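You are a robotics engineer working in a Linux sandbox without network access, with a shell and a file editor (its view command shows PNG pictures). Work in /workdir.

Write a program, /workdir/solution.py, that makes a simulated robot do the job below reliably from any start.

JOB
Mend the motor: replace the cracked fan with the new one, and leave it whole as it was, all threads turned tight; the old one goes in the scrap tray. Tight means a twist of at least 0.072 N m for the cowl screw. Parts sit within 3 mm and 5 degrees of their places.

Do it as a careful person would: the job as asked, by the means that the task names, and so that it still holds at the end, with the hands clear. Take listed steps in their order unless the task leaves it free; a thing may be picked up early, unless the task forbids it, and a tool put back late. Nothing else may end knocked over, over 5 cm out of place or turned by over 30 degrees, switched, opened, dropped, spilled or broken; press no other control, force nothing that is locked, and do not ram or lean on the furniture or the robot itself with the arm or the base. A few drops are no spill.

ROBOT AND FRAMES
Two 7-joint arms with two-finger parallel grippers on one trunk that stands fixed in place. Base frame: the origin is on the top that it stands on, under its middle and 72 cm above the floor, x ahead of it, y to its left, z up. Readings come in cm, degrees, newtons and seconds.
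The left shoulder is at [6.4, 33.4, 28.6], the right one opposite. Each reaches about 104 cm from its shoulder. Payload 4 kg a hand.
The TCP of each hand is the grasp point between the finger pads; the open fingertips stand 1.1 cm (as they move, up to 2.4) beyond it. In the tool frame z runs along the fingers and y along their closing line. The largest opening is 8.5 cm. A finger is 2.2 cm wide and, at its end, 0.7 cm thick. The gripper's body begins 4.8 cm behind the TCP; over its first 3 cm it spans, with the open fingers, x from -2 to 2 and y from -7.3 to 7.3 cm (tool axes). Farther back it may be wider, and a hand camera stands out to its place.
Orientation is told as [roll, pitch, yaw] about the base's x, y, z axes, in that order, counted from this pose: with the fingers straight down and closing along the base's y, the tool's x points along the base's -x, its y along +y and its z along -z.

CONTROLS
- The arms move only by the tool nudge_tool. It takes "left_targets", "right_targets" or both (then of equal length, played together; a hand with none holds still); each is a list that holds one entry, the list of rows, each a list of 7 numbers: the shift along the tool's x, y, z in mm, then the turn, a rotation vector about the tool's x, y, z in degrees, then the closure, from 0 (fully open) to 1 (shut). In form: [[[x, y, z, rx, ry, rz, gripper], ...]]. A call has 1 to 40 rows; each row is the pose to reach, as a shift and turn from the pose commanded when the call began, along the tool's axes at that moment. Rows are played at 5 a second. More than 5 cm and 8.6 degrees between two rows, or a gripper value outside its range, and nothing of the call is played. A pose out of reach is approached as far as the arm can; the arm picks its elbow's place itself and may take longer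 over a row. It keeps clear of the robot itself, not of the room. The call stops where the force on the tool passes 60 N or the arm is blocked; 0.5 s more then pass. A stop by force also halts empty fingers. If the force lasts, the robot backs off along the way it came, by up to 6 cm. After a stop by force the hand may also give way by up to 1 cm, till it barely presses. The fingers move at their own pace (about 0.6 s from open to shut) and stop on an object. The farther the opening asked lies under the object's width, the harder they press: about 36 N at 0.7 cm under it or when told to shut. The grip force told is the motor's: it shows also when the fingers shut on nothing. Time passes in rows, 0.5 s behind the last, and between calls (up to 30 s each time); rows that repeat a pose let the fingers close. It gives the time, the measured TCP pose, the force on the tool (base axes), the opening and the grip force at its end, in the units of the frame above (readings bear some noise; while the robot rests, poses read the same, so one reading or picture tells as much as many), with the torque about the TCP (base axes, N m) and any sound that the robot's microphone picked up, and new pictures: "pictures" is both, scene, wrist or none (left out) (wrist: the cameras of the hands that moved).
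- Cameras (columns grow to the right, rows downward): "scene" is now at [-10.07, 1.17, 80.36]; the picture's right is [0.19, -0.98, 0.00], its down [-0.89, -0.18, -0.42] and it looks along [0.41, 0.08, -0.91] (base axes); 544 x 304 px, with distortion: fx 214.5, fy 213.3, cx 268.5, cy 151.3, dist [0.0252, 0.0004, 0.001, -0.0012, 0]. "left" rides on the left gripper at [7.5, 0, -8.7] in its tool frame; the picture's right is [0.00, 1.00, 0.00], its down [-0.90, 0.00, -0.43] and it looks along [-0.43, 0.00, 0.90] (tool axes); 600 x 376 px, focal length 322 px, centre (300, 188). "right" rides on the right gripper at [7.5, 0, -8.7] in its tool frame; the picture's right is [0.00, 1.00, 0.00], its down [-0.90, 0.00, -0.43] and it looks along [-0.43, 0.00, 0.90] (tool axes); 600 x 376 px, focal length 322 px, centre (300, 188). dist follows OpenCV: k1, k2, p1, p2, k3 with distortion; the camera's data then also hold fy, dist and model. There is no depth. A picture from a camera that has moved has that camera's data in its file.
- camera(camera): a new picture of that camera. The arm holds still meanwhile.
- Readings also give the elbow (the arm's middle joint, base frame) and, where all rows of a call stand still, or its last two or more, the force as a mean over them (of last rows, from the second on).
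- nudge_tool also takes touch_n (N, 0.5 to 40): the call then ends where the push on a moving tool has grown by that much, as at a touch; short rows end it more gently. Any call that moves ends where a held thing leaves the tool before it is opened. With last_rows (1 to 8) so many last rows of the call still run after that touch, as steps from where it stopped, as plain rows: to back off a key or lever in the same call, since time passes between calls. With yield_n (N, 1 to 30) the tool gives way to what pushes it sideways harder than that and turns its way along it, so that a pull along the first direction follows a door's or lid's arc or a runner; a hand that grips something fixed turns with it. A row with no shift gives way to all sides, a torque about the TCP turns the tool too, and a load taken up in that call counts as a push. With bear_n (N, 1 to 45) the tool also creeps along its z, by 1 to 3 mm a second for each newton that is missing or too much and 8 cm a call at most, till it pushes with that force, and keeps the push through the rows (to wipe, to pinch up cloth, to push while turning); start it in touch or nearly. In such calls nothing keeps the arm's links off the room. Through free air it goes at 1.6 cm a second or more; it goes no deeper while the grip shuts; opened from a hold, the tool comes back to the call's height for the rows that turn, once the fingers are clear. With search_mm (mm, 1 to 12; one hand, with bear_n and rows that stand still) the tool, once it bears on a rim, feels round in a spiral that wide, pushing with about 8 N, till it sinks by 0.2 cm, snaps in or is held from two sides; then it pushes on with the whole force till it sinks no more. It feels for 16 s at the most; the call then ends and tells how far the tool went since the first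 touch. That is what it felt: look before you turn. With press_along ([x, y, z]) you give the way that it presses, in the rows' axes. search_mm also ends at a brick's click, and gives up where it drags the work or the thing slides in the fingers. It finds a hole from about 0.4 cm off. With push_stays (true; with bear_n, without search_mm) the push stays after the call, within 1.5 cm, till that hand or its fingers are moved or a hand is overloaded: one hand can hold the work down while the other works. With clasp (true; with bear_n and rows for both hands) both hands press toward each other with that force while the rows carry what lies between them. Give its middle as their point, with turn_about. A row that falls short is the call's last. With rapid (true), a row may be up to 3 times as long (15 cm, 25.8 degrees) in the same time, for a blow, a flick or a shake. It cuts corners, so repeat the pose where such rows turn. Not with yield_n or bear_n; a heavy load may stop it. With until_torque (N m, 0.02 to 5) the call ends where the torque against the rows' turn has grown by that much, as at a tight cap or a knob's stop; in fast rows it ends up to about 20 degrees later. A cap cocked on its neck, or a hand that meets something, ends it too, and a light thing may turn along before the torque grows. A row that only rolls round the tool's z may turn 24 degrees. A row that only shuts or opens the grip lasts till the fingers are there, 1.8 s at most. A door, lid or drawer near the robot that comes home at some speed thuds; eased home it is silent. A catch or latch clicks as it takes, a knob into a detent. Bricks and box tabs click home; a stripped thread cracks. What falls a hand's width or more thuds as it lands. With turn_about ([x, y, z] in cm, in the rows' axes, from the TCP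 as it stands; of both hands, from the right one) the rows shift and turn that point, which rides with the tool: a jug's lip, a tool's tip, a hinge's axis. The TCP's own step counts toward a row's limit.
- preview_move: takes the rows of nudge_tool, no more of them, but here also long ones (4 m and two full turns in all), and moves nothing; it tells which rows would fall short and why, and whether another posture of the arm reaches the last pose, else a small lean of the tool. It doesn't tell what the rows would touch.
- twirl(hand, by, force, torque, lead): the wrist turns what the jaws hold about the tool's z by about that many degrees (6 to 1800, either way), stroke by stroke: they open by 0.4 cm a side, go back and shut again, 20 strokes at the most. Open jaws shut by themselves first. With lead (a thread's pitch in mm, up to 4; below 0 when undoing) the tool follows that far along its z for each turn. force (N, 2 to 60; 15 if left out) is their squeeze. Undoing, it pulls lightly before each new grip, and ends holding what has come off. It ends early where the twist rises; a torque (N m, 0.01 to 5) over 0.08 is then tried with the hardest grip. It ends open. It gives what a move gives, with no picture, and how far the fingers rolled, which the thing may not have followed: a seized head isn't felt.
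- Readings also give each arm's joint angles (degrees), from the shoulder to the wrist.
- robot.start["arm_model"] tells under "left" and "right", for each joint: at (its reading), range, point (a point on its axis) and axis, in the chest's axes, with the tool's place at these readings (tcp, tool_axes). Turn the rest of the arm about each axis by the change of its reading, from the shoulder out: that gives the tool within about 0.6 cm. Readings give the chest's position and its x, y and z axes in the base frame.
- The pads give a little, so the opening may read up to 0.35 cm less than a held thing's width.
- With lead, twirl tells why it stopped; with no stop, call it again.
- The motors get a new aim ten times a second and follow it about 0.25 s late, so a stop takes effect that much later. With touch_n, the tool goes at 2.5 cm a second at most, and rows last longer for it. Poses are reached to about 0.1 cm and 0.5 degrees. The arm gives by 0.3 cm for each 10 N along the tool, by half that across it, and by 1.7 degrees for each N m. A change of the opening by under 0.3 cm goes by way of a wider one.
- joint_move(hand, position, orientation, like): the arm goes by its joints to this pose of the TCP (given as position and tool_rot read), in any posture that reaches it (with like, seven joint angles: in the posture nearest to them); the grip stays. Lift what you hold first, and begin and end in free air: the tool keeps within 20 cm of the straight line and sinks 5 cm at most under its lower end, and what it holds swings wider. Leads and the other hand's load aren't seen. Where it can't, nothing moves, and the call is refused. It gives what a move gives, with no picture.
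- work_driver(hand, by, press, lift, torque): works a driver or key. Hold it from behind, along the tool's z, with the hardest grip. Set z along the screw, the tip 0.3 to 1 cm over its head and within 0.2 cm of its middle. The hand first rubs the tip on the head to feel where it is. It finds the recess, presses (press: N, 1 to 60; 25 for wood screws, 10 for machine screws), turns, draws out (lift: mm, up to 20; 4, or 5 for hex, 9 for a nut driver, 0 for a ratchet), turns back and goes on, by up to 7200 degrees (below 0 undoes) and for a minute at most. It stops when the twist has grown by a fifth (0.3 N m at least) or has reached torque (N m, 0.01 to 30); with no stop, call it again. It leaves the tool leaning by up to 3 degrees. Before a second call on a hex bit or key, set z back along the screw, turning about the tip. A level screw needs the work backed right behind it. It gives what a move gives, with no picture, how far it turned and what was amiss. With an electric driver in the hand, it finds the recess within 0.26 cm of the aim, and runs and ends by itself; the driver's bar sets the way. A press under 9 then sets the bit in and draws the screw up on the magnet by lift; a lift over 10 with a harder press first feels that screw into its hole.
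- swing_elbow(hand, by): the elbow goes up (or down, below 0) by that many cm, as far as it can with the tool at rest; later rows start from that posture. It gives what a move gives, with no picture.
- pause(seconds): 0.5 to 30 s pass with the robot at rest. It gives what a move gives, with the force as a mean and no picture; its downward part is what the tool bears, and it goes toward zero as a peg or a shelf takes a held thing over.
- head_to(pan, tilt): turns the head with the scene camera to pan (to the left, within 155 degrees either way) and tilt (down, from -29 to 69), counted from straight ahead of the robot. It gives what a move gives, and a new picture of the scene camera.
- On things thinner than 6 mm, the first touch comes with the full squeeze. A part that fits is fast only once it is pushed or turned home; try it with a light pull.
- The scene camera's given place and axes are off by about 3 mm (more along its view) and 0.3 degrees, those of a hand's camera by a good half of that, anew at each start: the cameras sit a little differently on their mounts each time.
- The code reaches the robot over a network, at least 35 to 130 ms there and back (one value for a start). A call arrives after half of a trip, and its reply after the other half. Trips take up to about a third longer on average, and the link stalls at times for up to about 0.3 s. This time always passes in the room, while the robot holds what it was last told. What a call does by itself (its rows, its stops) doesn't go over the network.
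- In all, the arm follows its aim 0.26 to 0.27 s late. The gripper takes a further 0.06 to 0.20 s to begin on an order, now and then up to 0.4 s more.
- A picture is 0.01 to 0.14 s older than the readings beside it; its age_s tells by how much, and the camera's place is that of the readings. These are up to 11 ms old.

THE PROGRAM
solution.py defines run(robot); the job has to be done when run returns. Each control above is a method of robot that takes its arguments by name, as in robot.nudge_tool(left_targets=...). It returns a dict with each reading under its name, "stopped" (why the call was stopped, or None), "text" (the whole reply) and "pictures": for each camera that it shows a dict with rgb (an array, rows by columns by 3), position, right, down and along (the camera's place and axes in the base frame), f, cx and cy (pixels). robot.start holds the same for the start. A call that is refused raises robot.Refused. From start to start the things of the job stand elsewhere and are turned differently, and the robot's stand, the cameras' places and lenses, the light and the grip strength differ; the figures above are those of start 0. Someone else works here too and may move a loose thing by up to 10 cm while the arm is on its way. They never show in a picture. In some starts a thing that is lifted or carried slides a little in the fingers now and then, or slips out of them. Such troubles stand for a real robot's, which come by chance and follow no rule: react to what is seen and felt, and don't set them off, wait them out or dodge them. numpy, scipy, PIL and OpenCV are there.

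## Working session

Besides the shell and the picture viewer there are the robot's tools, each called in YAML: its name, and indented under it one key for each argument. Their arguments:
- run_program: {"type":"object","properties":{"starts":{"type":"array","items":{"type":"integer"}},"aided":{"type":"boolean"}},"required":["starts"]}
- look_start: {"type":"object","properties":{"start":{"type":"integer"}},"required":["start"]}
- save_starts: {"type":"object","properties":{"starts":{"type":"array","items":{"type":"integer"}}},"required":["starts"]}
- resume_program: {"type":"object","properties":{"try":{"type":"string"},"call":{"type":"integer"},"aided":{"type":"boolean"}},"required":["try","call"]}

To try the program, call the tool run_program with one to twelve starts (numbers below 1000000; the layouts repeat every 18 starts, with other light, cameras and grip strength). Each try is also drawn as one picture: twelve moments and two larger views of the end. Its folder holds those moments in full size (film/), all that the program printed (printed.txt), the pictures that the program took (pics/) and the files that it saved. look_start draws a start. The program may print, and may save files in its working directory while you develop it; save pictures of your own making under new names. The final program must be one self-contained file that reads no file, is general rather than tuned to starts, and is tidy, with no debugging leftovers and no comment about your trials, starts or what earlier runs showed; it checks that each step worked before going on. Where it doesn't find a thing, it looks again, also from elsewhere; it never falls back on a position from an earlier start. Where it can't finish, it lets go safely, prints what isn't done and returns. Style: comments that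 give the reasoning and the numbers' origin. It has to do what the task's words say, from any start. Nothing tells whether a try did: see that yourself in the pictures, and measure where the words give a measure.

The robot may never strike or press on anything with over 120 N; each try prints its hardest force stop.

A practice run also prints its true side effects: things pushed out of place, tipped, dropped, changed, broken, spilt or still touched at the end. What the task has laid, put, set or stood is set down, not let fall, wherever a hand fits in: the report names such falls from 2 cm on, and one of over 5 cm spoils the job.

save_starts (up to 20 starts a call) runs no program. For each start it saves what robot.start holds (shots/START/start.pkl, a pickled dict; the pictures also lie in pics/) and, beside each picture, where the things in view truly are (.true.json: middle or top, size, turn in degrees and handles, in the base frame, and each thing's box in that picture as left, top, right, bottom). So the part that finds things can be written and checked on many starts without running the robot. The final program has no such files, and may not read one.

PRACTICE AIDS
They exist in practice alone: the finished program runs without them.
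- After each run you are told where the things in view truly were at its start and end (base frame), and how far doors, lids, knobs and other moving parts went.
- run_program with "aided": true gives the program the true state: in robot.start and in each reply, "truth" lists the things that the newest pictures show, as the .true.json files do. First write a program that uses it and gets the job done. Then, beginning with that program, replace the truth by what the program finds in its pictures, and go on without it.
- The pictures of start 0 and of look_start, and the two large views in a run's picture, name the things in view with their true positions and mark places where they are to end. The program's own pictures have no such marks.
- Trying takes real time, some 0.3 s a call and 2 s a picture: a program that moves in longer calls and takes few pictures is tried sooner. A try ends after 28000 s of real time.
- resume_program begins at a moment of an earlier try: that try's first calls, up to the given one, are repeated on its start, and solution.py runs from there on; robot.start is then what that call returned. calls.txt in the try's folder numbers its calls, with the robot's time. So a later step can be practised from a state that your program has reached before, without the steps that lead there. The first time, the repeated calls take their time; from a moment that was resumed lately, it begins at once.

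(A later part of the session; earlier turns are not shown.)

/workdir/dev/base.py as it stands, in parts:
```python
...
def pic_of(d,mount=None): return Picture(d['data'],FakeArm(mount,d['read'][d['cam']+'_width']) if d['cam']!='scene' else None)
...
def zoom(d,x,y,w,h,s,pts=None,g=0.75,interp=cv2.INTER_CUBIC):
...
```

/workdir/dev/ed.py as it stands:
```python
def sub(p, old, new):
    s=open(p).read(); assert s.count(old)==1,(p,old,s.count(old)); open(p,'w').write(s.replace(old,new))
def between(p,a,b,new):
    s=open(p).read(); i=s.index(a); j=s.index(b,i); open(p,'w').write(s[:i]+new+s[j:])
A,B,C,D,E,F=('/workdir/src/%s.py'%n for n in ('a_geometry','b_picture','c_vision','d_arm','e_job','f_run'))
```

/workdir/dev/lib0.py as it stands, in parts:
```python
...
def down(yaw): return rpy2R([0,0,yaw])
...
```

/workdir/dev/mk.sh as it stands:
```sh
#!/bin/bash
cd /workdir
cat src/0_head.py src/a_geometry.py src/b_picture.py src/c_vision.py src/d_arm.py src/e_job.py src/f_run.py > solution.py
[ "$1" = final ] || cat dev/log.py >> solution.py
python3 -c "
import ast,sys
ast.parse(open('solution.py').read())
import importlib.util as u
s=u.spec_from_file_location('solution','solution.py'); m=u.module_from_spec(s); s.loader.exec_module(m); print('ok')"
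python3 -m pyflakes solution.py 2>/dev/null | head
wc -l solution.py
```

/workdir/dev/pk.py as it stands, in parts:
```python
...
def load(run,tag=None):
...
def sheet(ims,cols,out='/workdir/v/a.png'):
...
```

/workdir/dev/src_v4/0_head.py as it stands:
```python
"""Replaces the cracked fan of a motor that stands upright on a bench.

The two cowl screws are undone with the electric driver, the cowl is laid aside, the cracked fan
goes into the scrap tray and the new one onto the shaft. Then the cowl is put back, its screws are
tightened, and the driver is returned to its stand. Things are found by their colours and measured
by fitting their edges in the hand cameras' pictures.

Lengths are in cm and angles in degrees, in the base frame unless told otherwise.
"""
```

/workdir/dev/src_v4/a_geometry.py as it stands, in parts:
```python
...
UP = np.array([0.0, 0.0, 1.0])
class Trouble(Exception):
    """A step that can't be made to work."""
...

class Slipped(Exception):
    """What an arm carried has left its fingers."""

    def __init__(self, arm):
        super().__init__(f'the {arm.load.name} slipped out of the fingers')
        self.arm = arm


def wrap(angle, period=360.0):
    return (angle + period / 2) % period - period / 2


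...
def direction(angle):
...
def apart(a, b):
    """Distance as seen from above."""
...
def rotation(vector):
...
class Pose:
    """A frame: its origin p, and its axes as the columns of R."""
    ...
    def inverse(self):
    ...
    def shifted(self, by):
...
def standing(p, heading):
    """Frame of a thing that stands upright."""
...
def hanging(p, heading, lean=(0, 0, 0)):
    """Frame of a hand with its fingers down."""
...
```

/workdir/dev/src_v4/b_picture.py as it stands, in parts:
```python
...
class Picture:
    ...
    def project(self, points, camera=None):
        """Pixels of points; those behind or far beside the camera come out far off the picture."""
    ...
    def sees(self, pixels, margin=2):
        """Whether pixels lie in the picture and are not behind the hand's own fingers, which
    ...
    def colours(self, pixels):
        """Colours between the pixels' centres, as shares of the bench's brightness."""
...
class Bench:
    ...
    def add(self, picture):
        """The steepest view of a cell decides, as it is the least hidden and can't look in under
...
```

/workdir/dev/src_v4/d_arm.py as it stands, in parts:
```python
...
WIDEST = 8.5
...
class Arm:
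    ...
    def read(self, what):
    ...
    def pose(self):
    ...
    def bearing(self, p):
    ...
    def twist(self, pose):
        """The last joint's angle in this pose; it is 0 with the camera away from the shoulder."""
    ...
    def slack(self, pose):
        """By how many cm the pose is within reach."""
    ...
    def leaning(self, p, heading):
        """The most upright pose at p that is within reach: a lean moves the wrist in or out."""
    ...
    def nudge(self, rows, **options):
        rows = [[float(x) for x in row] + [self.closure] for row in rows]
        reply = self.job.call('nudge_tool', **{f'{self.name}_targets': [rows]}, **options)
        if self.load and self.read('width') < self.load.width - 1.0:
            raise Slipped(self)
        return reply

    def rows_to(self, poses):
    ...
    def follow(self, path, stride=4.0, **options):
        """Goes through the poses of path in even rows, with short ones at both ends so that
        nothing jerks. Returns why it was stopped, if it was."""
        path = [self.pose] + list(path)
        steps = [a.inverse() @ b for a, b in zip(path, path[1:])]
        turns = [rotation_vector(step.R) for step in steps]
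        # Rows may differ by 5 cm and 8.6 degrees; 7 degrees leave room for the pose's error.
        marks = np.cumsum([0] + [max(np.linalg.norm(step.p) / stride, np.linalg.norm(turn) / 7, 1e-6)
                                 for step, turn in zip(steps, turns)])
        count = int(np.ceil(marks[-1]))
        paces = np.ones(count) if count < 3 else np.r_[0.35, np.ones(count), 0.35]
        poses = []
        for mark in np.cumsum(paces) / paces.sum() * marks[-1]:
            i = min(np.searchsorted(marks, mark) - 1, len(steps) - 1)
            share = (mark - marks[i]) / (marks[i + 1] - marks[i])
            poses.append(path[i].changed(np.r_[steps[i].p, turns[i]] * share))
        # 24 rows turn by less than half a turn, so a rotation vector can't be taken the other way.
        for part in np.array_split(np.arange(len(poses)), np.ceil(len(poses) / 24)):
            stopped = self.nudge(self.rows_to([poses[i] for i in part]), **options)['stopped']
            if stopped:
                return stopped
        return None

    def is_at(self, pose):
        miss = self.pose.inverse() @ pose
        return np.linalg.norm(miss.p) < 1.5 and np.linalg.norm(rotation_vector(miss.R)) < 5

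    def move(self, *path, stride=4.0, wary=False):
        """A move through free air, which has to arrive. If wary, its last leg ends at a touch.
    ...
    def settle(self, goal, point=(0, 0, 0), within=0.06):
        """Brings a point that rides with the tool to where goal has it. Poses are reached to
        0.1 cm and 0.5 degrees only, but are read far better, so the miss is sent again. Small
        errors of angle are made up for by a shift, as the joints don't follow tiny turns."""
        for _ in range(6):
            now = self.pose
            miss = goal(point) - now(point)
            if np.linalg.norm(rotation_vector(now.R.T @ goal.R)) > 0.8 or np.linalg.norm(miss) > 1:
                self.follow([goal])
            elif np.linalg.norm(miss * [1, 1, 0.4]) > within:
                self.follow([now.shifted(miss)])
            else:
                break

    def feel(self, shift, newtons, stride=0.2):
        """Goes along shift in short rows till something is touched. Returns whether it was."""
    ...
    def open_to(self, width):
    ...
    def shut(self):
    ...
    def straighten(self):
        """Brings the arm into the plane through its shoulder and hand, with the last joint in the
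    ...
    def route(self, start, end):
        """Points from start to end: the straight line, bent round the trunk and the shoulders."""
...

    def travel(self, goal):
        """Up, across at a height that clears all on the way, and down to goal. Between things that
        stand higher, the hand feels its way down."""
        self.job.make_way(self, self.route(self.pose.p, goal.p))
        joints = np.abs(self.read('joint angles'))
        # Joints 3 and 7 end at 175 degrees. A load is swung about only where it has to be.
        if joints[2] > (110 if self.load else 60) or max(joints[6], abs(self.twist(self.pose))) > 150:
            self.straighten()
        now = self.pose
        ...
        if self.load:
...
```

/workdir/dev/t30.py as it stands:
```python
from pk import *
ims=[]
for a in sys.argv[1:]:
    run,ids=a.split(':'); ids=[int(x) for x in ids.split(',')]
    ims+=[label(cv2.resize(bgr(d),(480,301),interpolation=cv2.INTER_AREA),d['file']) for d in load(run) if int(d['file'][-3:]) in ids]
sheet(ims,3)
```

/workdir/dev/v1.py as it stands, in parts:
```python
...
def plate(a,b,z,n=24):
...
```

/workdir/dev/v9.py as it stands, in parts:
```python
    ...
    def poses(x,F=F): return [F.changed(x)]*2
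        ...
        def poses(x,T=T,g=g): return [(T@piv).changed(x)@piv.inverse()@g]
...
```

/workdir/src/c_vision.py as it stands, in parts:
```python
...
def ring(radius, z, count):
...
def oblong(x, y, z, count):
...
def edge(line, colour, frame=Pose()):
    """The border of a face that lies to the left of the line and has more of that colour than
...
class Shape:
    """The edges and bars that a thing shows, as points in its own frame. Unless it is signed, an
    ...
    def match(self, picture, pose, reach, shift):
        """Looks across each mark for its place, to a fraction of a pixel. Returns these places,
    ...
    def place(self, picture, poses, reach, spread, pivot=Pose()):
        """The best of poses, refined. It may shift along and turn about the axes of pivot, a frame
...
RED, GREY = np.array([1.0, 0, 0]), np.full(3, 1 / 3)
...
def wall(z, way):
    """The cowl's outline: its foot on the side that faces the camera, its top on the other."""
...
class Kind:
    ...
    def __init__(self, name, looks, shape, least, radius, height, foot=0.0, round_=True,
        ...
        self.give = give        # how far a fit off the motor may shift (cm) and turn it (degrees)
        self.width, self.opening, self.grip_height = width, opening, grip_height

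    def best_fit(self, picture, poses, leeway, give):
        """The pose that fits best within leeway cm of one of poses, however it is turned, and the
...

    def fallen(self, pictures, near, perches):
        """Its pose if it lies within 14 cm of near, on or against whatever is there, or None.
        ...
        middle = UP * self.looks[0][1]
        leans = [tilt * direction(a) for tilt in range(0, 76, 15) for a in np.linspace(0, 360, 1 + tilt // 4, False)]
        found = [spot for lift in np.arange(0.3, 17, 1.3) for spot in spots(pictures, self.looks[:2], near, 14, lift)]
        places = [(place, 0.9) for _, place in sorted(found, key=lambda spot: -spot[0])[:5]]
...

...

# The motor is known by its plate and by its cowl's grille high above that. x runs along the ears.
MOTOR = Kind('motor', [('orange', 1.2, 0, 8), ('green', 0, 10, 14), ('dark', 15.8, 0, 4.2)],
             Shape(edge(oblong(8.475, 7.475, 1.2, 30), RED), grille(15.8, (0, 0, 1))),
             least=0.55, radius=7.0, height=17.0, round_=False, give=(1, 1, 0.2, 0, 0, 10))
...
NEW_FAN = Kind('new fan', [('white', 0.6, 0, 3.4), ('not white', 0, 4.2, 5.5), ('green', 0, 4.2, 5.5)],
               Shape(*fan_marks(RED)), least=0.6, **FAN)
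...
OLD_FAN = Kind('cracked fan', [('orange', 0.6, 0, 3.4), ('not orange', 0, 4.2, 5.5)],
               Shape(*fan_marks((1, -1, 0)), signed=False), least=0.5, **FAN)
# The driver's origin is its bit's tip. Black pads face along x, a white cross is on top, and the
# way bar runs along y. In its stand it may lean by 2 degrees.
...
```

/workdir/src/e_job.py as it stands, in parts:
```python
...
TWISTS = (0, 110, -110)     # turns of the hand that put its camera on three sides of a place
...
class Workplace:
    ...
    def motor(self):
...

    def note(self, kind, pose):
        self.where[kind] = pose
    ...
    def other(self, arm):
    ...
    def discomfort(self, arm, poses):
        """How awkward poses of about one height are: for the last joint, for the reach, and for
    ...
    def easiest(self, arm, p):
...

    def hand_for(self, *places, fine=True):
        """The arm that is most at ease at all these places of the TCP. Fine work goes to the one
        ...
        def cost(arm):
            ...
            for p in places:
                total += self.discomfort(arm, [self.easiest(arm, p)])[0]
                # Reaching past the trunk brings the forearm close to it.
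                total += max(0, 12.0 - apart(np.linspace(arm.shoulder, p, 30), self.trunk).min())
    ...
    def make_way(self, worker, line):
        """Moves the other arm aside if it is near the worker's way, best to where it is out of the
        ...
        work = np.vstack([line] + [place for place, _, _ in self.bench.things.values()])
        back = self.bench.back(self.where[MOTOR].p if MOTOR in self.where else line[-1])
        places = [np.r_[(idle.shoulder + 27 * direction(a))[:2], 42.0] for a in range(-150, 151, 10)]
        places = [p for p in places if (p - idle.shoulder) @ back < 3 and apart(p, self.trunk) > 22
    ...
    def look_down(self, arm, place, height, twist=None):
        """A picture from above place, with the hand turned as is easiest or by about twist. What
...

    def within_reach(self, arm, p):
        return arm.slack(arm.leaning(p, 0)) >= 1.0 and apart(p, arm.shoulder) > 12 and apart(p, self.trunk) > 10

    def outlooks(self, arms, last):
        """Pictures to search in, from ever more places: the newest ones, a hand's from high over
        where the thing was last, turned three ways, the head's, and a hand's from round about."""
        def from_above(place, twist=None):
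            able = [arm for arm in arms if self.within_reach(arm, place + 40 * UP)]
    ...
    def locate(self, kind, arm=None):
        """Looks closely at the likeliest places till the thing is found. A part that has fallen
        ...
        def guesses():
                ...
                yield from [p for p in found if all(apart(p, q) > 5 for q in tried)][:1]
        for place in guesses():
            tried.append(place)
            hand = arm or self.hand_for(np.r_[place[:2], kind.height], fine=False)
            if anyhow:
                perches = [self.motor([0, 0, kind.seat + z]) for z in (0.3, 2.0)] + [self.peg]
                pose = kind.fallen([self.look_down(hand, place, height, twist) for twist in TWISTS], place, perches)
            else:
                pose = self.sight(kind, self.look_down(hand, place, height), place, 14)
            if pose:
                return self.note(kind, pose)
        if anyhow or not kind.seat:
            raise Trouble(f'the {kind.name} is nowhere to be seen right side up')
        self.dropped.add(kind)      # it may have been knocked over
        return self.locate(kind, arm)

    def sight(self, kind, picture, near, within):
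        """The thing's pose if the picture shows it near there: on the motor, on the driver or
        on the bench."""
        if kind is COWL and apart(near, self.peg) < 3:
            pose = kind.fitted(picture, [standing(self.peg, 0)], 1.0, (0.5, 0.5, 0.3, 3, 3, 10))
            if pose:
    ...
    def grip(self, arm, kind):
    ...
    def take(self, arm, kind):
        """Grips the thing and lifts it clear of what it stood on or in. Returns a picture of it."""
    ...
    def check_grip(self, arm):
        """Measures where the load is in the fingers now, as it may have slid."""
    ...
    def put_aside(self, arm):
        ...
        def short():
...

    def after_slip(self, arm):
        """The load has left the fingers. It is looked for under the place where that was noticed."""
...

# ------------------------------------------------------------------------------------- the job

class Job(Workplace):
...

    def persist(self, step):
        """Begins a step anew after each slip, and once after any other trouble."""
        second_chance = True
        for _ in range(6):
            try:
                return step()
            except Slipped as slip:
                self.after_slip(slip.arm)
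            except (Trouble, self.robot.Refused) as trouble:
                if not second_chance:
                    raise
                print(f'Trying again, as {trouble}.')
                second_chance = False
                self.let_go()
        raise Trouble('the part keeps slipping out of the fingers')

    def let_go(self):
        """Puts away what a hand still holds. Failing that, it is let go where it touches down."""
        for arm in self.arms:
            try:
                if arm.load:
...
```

```bash
cd /workdir; cat > dev/p.py <<'E'
from ed import *
sub(D, '''            stopped = self.nudge(self.rows_to([poses[i] for i in part]), **options)['stopped']
            if stopped:
                return stopped
        return None
''', '''            stopped = self.nudge(self.rows_to([poses[i] for i in part]), **options)['stopped']
            if stopped or not self.is_at(poses[part[-1]], 3.0):
                break
        return stopped
''')
sub(D, '''        nothing jerks. Returns why it was stopped, if it was."""''',
'''        nothing jerks. It gives up where the arm falls short. Returns why it was stopped, if it was."""''')
sub(D, '''    def is_at(self, pose):
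        miss = self.pose.inverse() @ pose
        return np.linalg.norm(miss.p) < 1.5 and''', '''    def is_at(self, pose, within=1.5):
        miss = self.pose.inverse() @ pose
        return np.linalg.norm(miss.p) < within and''')
between(D, '''    def travel(self, goal):''', '''        now = self.pose
        line = self.route(now.p, goal.p)
''', '''    def is_wound_up(self, third):
        """Whether the first joint has crept toward its end (175 degrees), or the third past third."""
        joints = np.abs(self.read('joint angles'))
        return joints[0] > max(145, abs(self.bearing(self.pose.p)) + 20) or joints[2] > third

    def travel(self, goal):
        """Goes to goal, and ends with room in all joints for the work there. A load is swung
        about for that only where it has to be."""
        self.job.make_way(self, self.route(self.pose.p, goal.p))
        last_joint = max(abs(self.read('joint angles')[6]), abs(self.twist(self.pose)))
        if self.is_wound_up(110 if self.load else 60) or last_joint > 150:
            self.straighten()
        try:
            self.cross(goal)
        except Short:
            if not self.is_wound_up(145):
                raise
        if self.is_wound_up(145):
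            self.straighten()
            self.cross(goal)

    def cross(self, goal):
        """Up, across at a height that clears all on the way, and down to goal. Between things that
        stand higher, the hand feels its way down."""
''')
sub(E, '''    def note(self, kind, pose):''', '''    def to_wall(self, place):
        """The way to the wall at the bench's back. The motor, which is the first place that a hand
        goes to, is near the front."""
        return self.bench.back(self.motor.p if MOTOR in self.where else place)

    def note(self, kind, pose):''')
sub(E, '''        back = self.bench.back(self.where[MOTOR].p if MOTOR in self.where else line[-1])
''', '''        back = self.to_wall(line[-1])
''')
sub(E, '''    def within_reach(self, arm, p):
        return arm.slack(arm.leaning(p, 0)) >= 1.0 and apart(p, arm.shoulder) > 12 and apart(p, self.trunk) > 10

''', '')
sub(E, '''    def hand_for(self, *places, fine=True):''', '''    def within_reach(self, arm, p):
        """Close to its shoulder a hand swings the elbow out the other way, where the wall may be."""
        back = self.to_wall(p)
        nearest = 20 if min((arm.shoulder - self.trunk) @ back, (arm.shoulder - p) @ back) > 0 else 12
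        return arm.slack(arm.leaning(p, 0)) >= 1.0 and apart(p, arm.shoulder) > nearest and apart(p, self.trunk) > 10

    def hand_for(self, *places, fine=True):''')
sub(E, '''                total += self.discomfort(arm, [self.easiest(arm, p)])[0]
''', '''                total += self.discomfort(arm, [self.easiest(arm, p)])[0] + 3.0 * (not self.within_reach(arm, p))
''')
E
python3 dev/p.py && dev/mk.sh; cd dev; for r in 226 227 229 230 236 238; do grep -n "DROP\|TRUE\|fallen" ../runs/052_start$r/log.txt | cut -c1-170 | head -5; echo; done; python3 t30.py 052_start226:23,24,25 052_start236:26,27,28
```

```text
ok
1688 solution.py
67:DROP cracked fan from [23.4 -7.3 19. ] rel motor [-11.7   6.6  19. ]
72:    fallen cracked fan near [23.4 -7.3]: None #0.43 (30.9s)
76:    fallen cracked fan near [20.4 -0.8]: None #0.43 (73.4s)
81:    fallen cracked fan near [26.9  4.7]: [27.31 -9.24  2.07] h151.9 l[-2.95  1.46] #0.46 (65.3s)
82:  TRUE ([27.3, -9.3, 1.1], 180) | est [27.3 -9.2  3.2] 3 []

62:DROP cracked fan from [ 18.5 -19.5   5.9] rel motor [-21.9  18.7   5.9]
67:    fallen cracked fan near [ 18.5 -19.5]: [ 18.33 -18.32   0.72] h123.2 l[0.56 0.52] #0.82 (4.3s)
68:  TRUE ([18.3, -18.3, 1.5], 0) | est [ 18.3 -18.3   1.8] 1 []
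85:DROP new fan from [22.3  3.7 19.5] rel motor [-8.2 -0.4 19.5]
90:    fallen new fan near [22.3  3.7]: None #0.41 (65.2s)

63:DROP cracked fan from [ 22.3 -13.4  14.8] rel motor [-10.1  11.7  14.8]
68:    fallen cracked fan near [ 22.3 -13.4]: None #0.34 (25.9s)
72:    fallen cracked fan near [31.3  0.1]: None #0.31 (68.2s)
77:    fallen cracked fan near [22.8 -2.4]: None #0.36 (71.4s)
83:    fallen cracked fan near [15.3  4.1]: None #0.23 (65.0s)

53:    fallen cowl near [26.2 44.5]: [26.19 44.53 12.4 ] h44.9 l[-0.58 -0.12] #0.70 (87.0s)
54:  TRUE ([26.2, 44.6, 14.7], 0) | est [26.2 44.6 14.7] 1 [([30.3, 48.6, 13.0], 0), ([22.1, 40.4, 13.0], 0)]
99:    fallen cowl near [26.1 44.4]: [26.19 44.31 12.65] h43.0 l[ 0.97 -0.97] #0.70 (83.9s)
100:  TRUE ([26.2, 44.3, 14.9], 2) | est [26.2 44.3 15. ] 1 [([34.6, 44.4, 1.7], 180), ([22.1, 40.4, 13.0], 0)]
123:DROP cracked fan from [26.2 44.5 14.4] rel motor [ 0.  -0.  14.4]

61:DROP cracked fan from [34.5 17.1 19.4] rel motor [-8.5  5.7 19.4]
66:    fallen cracked fan near [34.5 17.1]: None #0.42 (26.3s)
70:    fallen cracked fan near [26.  18.1]: None #0.44 (27.5s)
75:    fallen cracked fan near [42.  12.1]: None #0.25 (68.9s)
80:  TRUE ([26.4, 18.2, 1.1], 180) | est [34.5 17.1  1.1] 0 []

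62:DROP cracked fan from [22.2 -2.3 19.6] rel motor [-2.4  3.9 19.6]
67:    fallen cracked fan near [22.2 -2.3]: None #0.31 (72.4s)
71:    fallen cracked fan near [21.7 -8.8]: None #0.33 (26.5s)
76:    fallen cracked fan near [31.2  1.2]: None #0.21 (62.9s)
81:    fallen cracked fan near [22.2  9.7]: None #0.21 (67.6s)
```

```bash
cd /workdir/dev; cat > t35.py <<'E'
from base import *
import re
# flipped fans: zoom on the true place in the first three views after the drop
ims=[]
for run,name in [('052_start226','cracked fan'),('052_start227','new fan'),('052_start229','cracked fan'),('052_start230','new fan'),('052_start236','cracked fan'),('052_start238','cracked fan'),('051_start221','cracked fan')]:
    ds=[d for d in load(run) if 'look_down<locate' in d['tag'] and d['T'].get(name,{}).get('tilt',0)>100]
    if not ds: print(run,'none'); continue
    T=ds[-1]['T'][name]; print(run,[d['file'][-3:] for d in ds],T['centre'],T['tilt'])
    for d in ds[:4]:
        p=pic_of(d,d['mount']); px=p.project(np.array(T['centre']))
        ims.append(zoom(d,px[0],px[1],130,100,2.6))
    while len(ims)%4: ims.append(ims[0]*0)
sheet(ims,4)
E
python3 t35.py
```

```text
052_start226 ['023', '024', '025', '026', '027', '028', '030', '031', '032', '034', '035', '036', '037', '038', '039', '041', '042', '043', '049', '050', '051', '055', '056', '057', '058', '059', '060', '062', '063', '064', '065', '066', '067', '069', '070', '071', '072', '073', '074', '076', '077', '078', '084', '085', '086'] [27.3, -9.3, 1.1] 180
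052_start227 ['032', '033', '034', '035', '036', '037', '044', '045', '046', '049', '050', '051', '053', '054', '055', '057', '058', '059', '061', '062', '063'] [23.8, 5.2, 2.1] 177
052_start229 ['023', '024', '025', '026', '027', '028', '030', '031', '032', '035', '036', '037', '041', '042', '043', '045', '046', '047', '049', '050', '051'] [24.7, -10.2, 1.1] 180
052_start230 ['055', '056', '057', '058', '059', '060', '062', '063', '064', '070', '071', '072', '074', '075', '076', '078', '079', '080', '082', '083', '084', '086', '087', '088', '090', '091', '092'] [39.5, 42.0, 1.1] 180
052_start236 ['023', '024', '025', '026', '027', '028', '030', '031', '032', '034', '035'] [26.4, 18.2, 1.1] 180
052_start238 ['023', '024', '025', '026', '027', '028', '030', '031', '032', '034', '035', '036', '038', '039', '040'] [21.3, -8.4, 1.1] 180
051_start221 none
```

View /workdir/v/a.png

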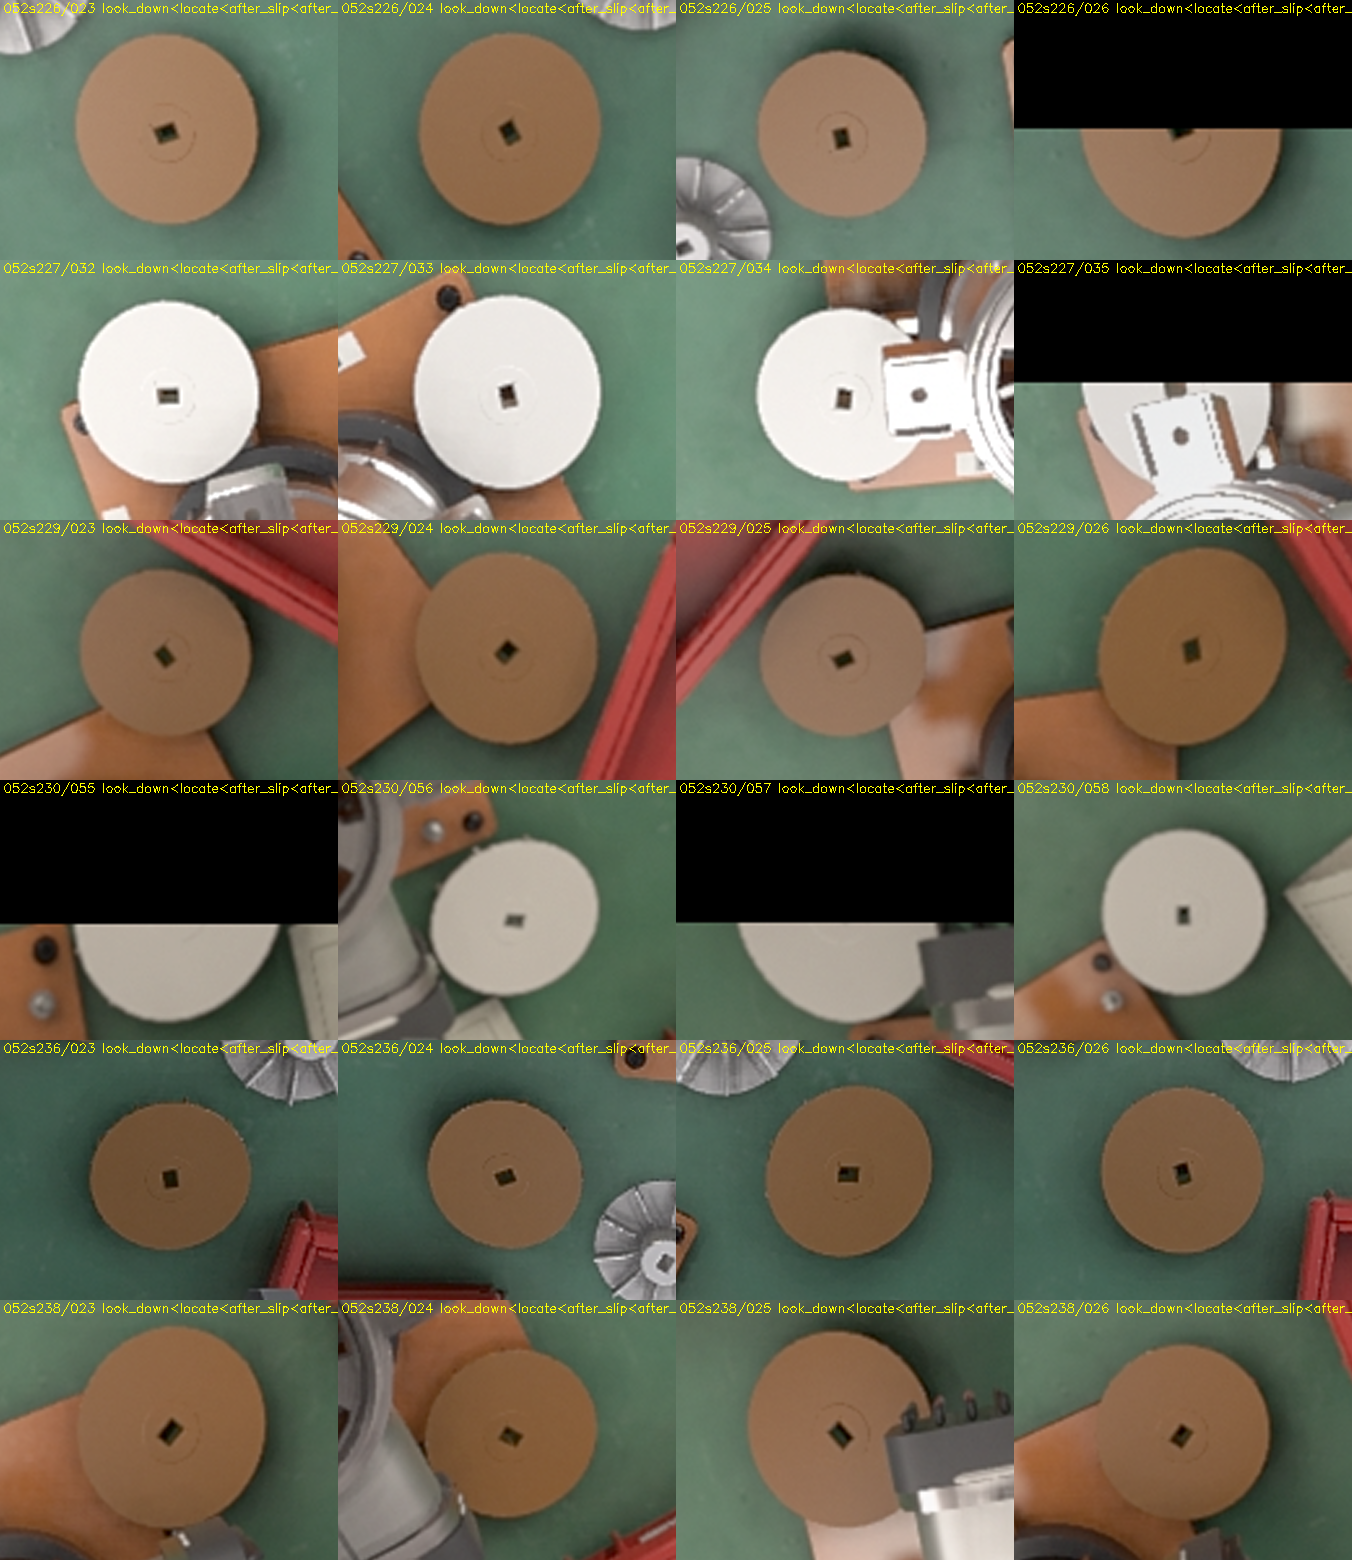

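```bash
cd /workdir/dev; cat > t36.py <<'E'
from base import *
def rough(picture, pose):
    pixels = picture.project(pose(ring(2.7, 2.2, 90)[0]))
    shade = np.log(picture.colours(pixels[None])[0].mean(-1) + 0.04)
    steps = np.abs(shade - np.roll(shade, 2))[picture.sees(pixels)]
    return np.quantile(steps, [0.5, 0.7]) if len(steps) > 45 else None
R={0:[],1:[]}
for run in sorted(os.listdir('/workdir/runs')):
    if run[:3] not in ('051','052','044','045','046','047','048','049','050'): continue
    for d in load(run):
        if 'look_down<locate' not in d['tag'] or not d['truth']: continue
        for T in d['truth']:
            if T['name'] in ('new fan','cracked fan') and T['centre'][2]<3 and (T.get('tilt',0)<5 or T['tilt']>175):
                up=T.get('tilt',0)>90
                r=rough(pic_of(d,d['mount']),standing(np.array(T['centre'])-UP*(1.1 if up else 2.9),0))
                if r is not None: R[up].append((r,T['name'],d['file']))
for up in (0,1):
    for n in ('new fan','cracked fan'):
        a=np.array([r for r,m,f in R[up] if m==n]); print(up,n,len(a)); print(np.quantile(a,[0,.02,.1,.5,.75,.9,1],axis=0).T)
E
timeout 500 python3 t36.py
```

```text
0 new fan 210
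[[0.003 0.034 0.08  0.13  0.169 0.2   0.276]
 [0.005 0.052 0.13  0.231 0.314 0.359 0.464]]
0 cracked fan 163
[[0.004 0.072 0.087 0.137 0.177 0.204 0.279]
 [0.011 0.114 0.149 0.223 0.302 0.37  0.565]]
1 new fan 24
[[0.002 0.002 0.002 0.003 0.004 0.004 0.144]
 [0.003 0.003 0.004 0.005 0.006 0.007 0.386]]
1 cracked fan 77
[[0.003 0.003 0.004 0.006 0.008 0.011 0.024]
 [0.005 0.005 0.007 0.009 0.013 0.021 0.123]]
```

```bash
cd /workdir; cat > dev/p.py <<'E'
from ed import *
between(A, 'class Slipped(Exception):', 'def wrap(', '''class Slipped(Exception):
    """What an arm carried has left its fingers, at about that place."""

    def __init__(self, arm, kind, place):
        super().__init__(f'the {kind.name} slipped out of the fingers')
        self.arm, self.kind, self.place = arm, kind, place


''')
sub(D, '''            raise Slipped(self)
''', '''            slip = Slipped(self, self.load.upright, self.pose(self.grip.p))
            self.load = self.grip = None
            raise slip
''')
sub(C, '''        self.width, self.opening, self.grip_height = width, opening, grip_height
''', '''        self.width, self.opening, self.grip_height = width, opening, grip_height
        self.upright = self
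''')
sub(C, '''    def fallen(self, pictures, near, perches):''', '''    def fallen(self, pictures, near, perches=(), steepest=75):''')
sub(C, '''        leans = [tilt * direction(a) for tilt in range(0, 76, 15) for a in np.linspace(0, 360, 1 + tilt // 4, False)]
''', '''        leans = [tilt * direction(a) for tilt in range(0, steepest + 1, 15)
                 for a in np.linspace(0, 360, 1 + tilt // 4, False)]
''')
sub(C, '''# The motor is known by its plate''', '''class Upturned(Kind):
    """A fan that has landed on its hub. It shows a plain disc with the bore, and is held by its
    rim, with the fingertips just clear of the motor's plate."""

    def __init__(self, fan):
        looks = [(colour, 2.2, inner, outer) for colour, _, inner, outer in fan.looks[:2]]
        shape = Shape(edge(ring(3.6, 2.2, 50), fan.shape.colour[0]), edge(oblong(0.32, 0.435, 2.2, 5), -GREY),
                      signed=False)
        super().__init__(fan.name, looks, shape, least=0.6, radius=fan.radius, height=fan.height, seat=fan.seat,
                         width=7.2, opening=8.5, grip_height=2.8)
        self.upright = fan

    def fallen(self, pictures, near, perches=(), steepest=45):
        """An upright fan has rim and bore too. But round its disc the brightness changes by a
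        tenth or more from one blade's side to the next, and round a plain one by a hundredth."""
        pose = super().fallen(pictures, near, perches, steepest)
        if not pose:
            return None
        shades = [np.log(picture.colours(picture.project(pose([ring(2.7, 2.2, 45)[0]]))).mean(-1) + 0.04)
                  for picture in pictures]
        return pose if np.median(np.abs(np.diff(shades))) < 0.04 else None


# The motor is known by its plate''')
sub(C, '''# The driver's origin is its bit's tip.''', '''UPTURNED = {fan: Upturned(fan) for fan in (NEW_FAN, OLD_FAN)}
# The driver's origin is its bit's tip.''')
E
python3 dev/p.py; cd dev; cat > t37.py <<'E'
from base import *
import re,time
from multiprocessing import Pool
KINDS={k.name:k for k in (NEW_FAN,OLD_FAN)}
_fit=Shape.fit; J=[]
def fit(s,pictures,*a):
    r=_fit(s,pictures,*a)
    if len(pictures)>1: J.append(r[1])
    return r
Shape.fit=fit
def cases(runs):
    for run in runs:
        L=open(f'/workdir/runs/{run}/log.txt').read().split('\n'); ids=[]; n=0
        for l in L:
            m=re.match(r' *(\d+) +\d+s [lr] look',l)
            if m: ids.append(int(m.group(1)))
            m=re.match(r'    fallen (.*) near \[(.*?)\]',l)
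            if 'DROP' in l: n=0
            if m:
                n+=1
                if n<=2 and m.group(1) in KINDS: yield run,ids[-3:],m.group(1),[float(x) for x in m.group(2).split()]
def test(c):
    run,ids,name,near=c
    ds=[pickle.load(open('/workdir/runs/%s/p%03d.pkl'%(run,i),'rb')) for i in ids]
    kind=UPTURNED[KINDS[name]]; pics=[pic_of(d,d['mount']) for d in ds]
    J.clear(); t=time.process_time(); pose=kind.fallen(pics,np.r_[near,0])
    T=ds[-1]['T'].get(name)
    return '%s %d %-11s true %s t%d near %.0f | %s best %.2f %.0fs'%(run[-3:],ids[0],name,T['centre'],T['tilt'],apart(near,T['centre']),pose and (pose([0,0,1.1]).round(1),round(pose.tilt)),max(J,default=0),time.process_time()-t)
if __name__=='__main__':
    runs=[r for r in sorted(os.listdir('/workdir/runs')) if r[:3] in ('051','052')]
    cv2.setNumThreads(1)
    for r in Pool(2).imap(test,list(cases(runs))): print(r,flush=True)
E
timeout 570 python3 t37.py
```

```text
213 23 cracked fan true [46.8, 52.5, 1.1] t0 near 3 | None best 0.66 10s
213 28 cracked fan true [55.8, 55.6, 1.5] t0 near 2 | None best 0.78 3s
213 31 cracked fan true [55.8, 55.6, 1.5] t0 near 25 | None best 0.20 12s
216 23 cracked fan true [10.2, 13.2, 1.5] t0 near 0 | None best 0.76 2s
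216 28 cracked fan true [11.1, 13.4, 1.5] t0 near 1 | None best 0.80 2s
218 31 cracked fan true [28.6, 15.5, 1.7] t11 near 2 | None best 0.78 3s
218 35 cracked fan true [28.9, 16.0, 1.7] t10 near 0 | None best 0.78 3s
218 40 cracked fan true [12.9, 14.6, 1.5] t0 near 2 | None best 0.77 2s
218 44 cracked fan true [12.8, 14.7, 1.5] t0 near 0 | None best 0.82 2s
218 53 new fan     true [34.3, 11.1, 1.6] t8 near 2 | None best 0.76 2s
219 28 cracked fan true [35.0, 33.0, 1.1] t0 near 10 | None best 0.75 3s
219 33 cracked fan true [51.1, 38.7, 1.5] t0 near 0 | None best 0.78 3s
219 36 cracked fan true [51.1, 38.7, 1.5] t0 near 19 | None best 0.22 12s
219 67 new fan     true [36.2, 57.2, 1.1] t0 near 0 | None best 0.72 3s
221 23 cracked fan true [42.2, 43.5, 1.1] t0 near 0 | None best 0.79 3s
221 28 cracked fan true [45.6, 43.2, 1.1] t0 near 2 | None best 0.50 12s
221 37 new fan     true [49.6, 49.6, 2.3] t138 near 16 | None best 0.31 14s
221 41 new fan     true [49.6, 49.6, 2.3] t138 near 21 | None best 0.31 13s
222 28 cracked fan true [42.4, 52.2, 1.7] t10 near 9 | None best 0.78 3s
222 37 new fan     true [38.8, 56.9, 1.1] t0 near 1 | None best 0.76 22s
223 22 cracked fan true [37.4, 12.0, 14.0] t0 near 0 | None best 0.46 15s
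224 27 new fan     true [37.4, 4.6, 1.1] t0 near 0 | None best 0.75 10s
224 32 new fan     true [68.5, -22.5, -70.9] t0 near 48 | None best 0.34 14s
224 35 new fan     true [68.5, -22.5, -70.9] t0 near 55 | None best 0.31 17s
226 23 cracked fan true [27.3, -9.3, 1.1] t180 near 4 | (array([27.3, -9.3,  1.2]), 1) best 1.00 4s
226 26 cracked fan true [27.3, -9.3, 1.1] t180 near 11 | (array([27.3, -9.3,  1.2]), 1) best 1.00 4s
227 23 cracked fan true [18.3, -18.3, 1.5] t0 near 1 | None best 0.75 3s
227 32 new fan     true [23.8, 5.2, 2.1] t177 near 2 | (array([23.8,  5.2,  2.3]), 3) best 0.96 2s
227 35 new fan     true [23.8, 5.2, 2.1] t177 near 16 | None best 0.29 13s
228 22 cracked fan true [16.3, 9.2, 14.0] t0 near 0 | None best 0.67 21s
228 27 cracked fan true [33.0, -19.9, 1.5] t0 near 1 | None best 0.79 4s
228 36 new fan     true [24.2, -4.8, 1.1] t0 near 2 | None best 0.76 7s
229 23 cracked fan true [24.7, -10.2, 1.1] t180 near 4 | (array([ 24.8, -10.2,   1.2]), 1) best 0.87 5s
229 26 cracked fan true [24.7, -10.2, 1.1] t180 near 12 | (array([ 24.8, -10.2,   1.3]), 2) best 0.84 12s
230 42 cracked fan true [26.1, 44.5, 14.0] t0 near 0 | None best 0.61 18s
230 46 cracked fan true [26.2, 44.5, 14.0] t0 near 0 | None best 0.63 13s
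230 55 new fan     true [39.5, 42.0, 1.1] t180 near 14 | None best 0.30 13s
230 58 new fan     true [39.5, 42.0, 1.1] t180 near 1 | (array([39.5, 42. ,  1.3]), 2) best 1.00 9s
234 23 cracked fan true [26.0, 18.2, 1.1] t0 near 6 | None best 0.67 16s
234 28 cracked fan true [21.6, 16.6, 3.5] t51 near 2 | None best 0.42 16s
234 32 cracked fan true [21.4, 16.3, 3.5] t50 near 1 | None best 0.61 16s
234 48 new fan     true [28.8, 2.8, 1.1] t0 near 3 | None best 0.77 17s
234 53 new fan     true [28.8, 2.8, 1.1] t0 near 0 | None best 0.73 14s
234 58 new fan     true [28.6, 2.7, 1.1] t0 near 0 | None best 0.74 13s
235 27 new fan     true [35.8, 53.0, 1.1] t0 near 2 | None best 0.77 10s
235 32 new fan     true [39.8, 61.0, 1.1] t0 near 16 | None best 0.35 14s
235 35 new fan     true [39.8, 61.0, 1.1] t0 near 0 | None best 0.75 4s
236 23 cracked fan true [26.4, 18.2, 1.1] t180 near 8 | (array([26.5, 18.2,  1.2]), 1) best 1.00 2s
236 26 cracked fan true [26.4, 18.2, 1.1] t180 near 0 | (array([26.5, 18.2,  1.2]), 1) best 1.00 3s
238 23 cracked fan true [21.3, -8.4, 1.1] t180 near 6 | (array([21.3, -8.4,  1.2]), 1) best 0.77 4s
238 26 cracked fan true [21.3, -8.4, 1.1] t180 near 1 | (array([21.3, -8.4,  1.2]), 2) best 0.79 5s
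241 23 cracked fan true [16.7, 3.8, 1.1] t0 near 17 | None best 0.34 11s
```

```bash
cd /workdir; cat > dev/p.py <<'E'
from ed import *
between(E, '''        for place in guesses():
            tried.append(place)''', '''    def sight(self''', '''        for place in guesses():
            tried.append(place)
            hand = arm or self.hand_for(np.r_[place[:2], kind.height], fine=False)
            if anyhow:
                pictures = [self.look_down(hand, place, height, twist) for twist in TWISTS]
                upturned = kind in UPTURNED and UPTURNED[kind].fallen(pictures, place)
                if upturned:
                    return self.turn_over(kind, upturned)
                perches = [self.motor([0, 0, kind.seat + z]) for z in (0.3, 2.0)] + [self.peg]
                pose = kind.fallen(pictures, place, perches)
            else:
                pose = self.sight(kind, self.look_down(hand, place, height), place, 14)
            if pose:
                return self.note(kind, pose)
        if anyhow or not kind.seat:
            raise Trouble(f'the {kind.name} is nowhere to be seen in a way that it can be taken')
        self.dropped.add(kind)      # it may have been knocked over
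        return self.locate(kind, arm)

''')
between(E, '''    def after_slip(self, arm):''', '''# ------------------------------------------------------------------------------------- the job''', '''    def after_slip(self, slip):
        """The load has left the fingers. It is looked for under the place where that was noticed."""
        print(f'The {slip.kind.name} slipped out of the fingers; picking it up again.')
        slip.arm.open_to(WIDEST)
        slip.arm.follow([slip.arm.pose.shifted(UP * 6)])
        self.note(slip.kind, standing(slip.place * [1, 1, 0], 0))
        self.dropped.add(slip.kind)
        self.locate(slip.kind)

    def turn_over(self, fan, pose):
        """One hand takes an upturned fan by its rim, and the other takes it from there by its hub
        and sets it down. The hands meet high over the bench, level and pointing at each other,
        where both wrists are about 30 cm from their shoulders and clear of the wall."""
        upturned = UPTURNED[fan]
        self.note(upturned, pose)
        self.dropped.add(upturned)
        giver = self.hand_for(pose.p + UP * upturned.grip_height, fine=False)
        taker = self.other(giver)
        self.take(giver, upturned)
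        middle = np.array([30.0, -15.0 * self.to_wall(pose.p)[1], 45.0])
        side = np.sign(giver.shoulder[1])
        waiting = {giver: hanging(middle + [0, 16 * side, 0], 0), taker: hanging(middle - [0, 16 * side, 0], 0)}
        for arm, place in waiting.items():
            arm.travel(place)
        try:
            giver.move(hanging(middle + [0, 2 * side, 0], 0, [-90 * side, 0, 0]), stride=3.0)
            self.check_grip(giver)
            offered = giver.pose @ giver.grip @ Pose(UP * fan.height, rotation([180, 0, 0]))
            grasp = max((offered @ hanging(UP * fan.grip_height, heading) for heading in range(0, 360, 18)),
                        key=lambda hand: hand.R[0, 0])      # with the camera away from the trunk
            taker.closure = 1 - fan.opening / WIDEST
            taker.move(grasp @ Pose([0, 0, -4]))
            taker.settle(grasp @ Pose([0, 0, -3]))
            taker.feel(grasp.p - taker.pose.p, 4.0, 0.5)
            if abs(taker.shut() - fan.width) > 0.4:
                raise Trouble(f"the {fan.name} can't be handed over")
            giver.open_to(WIDEST)
            taker.load, taker.grip = fan, taker.pose.inverse() @ offered
        finally:
            for arm in (giver, taker):
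                if not arm.load:
                    arm.open_to(WIDEST)
            for arm in sorted(waiting, key=lambda arm: bool(arm.load)):
                arm.move(arm.pose @ Pose([0, 0, -4]), waiting[arm], stride=3.0)
        self.check_grip(taker)
        self.put_aside(taker)
        self.dropped.discard(fan)


''')
between(E, '''    def persist(self, step):''', '''    def let_go(self):''', '''    def persist(self, step):
        """Begins a step anew after each slip, and once after any other trouble."""
        slipped, second_chance = None, True
        for _ in range(7):
            try:
                if slipped:
                    slip, slipped = slipped, None
                    self.after_slip(slip)
                return step()
            except Slipped as slip:
                slipped = slip
            except (Trouble, self.robot.Refused) as trouble:
                if not second_chance:
                    raise
                print(f'Trying again, as {trouble}.')
                second_chance = False
                self.let_go()
        raise Trouble('the part keeps slipping out of the fingers')

''')
E
python3 dev/p.py; sed -n '/def let_go/,$p' src/e_job.py
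```

```text
    def let_go(self):
        """Puts away what a hand still holds. Failing that, it is let go where it touches down."""
        for arm in self.arms:
            try:
                if arm.load:
                    arm.follow([arm.pose.shifted(UP * 5)], 1.0)
                    (self.stow_driver if arm.load is DRIVER else self.put_aside)(arm)
            except (Trouble, Slipped, self.robot.Refused):
                if arm.load:
                    kind, grip = arm.load, arm.grip
                    arm.load = None
                    arm.feel(-UP * (arm.pose(grip.p)[2] + 0.5), 4.0, 0.5)
                    self.note(kind, arm.pose @ grip)
                    self.dropped.add(kind)
                    arm.open_to(kind.opening)
            arm.follow([arm.pose.shifted(UP * np.clip(35 - arm.pose.p[2], 0, 12))], 2.0)
```

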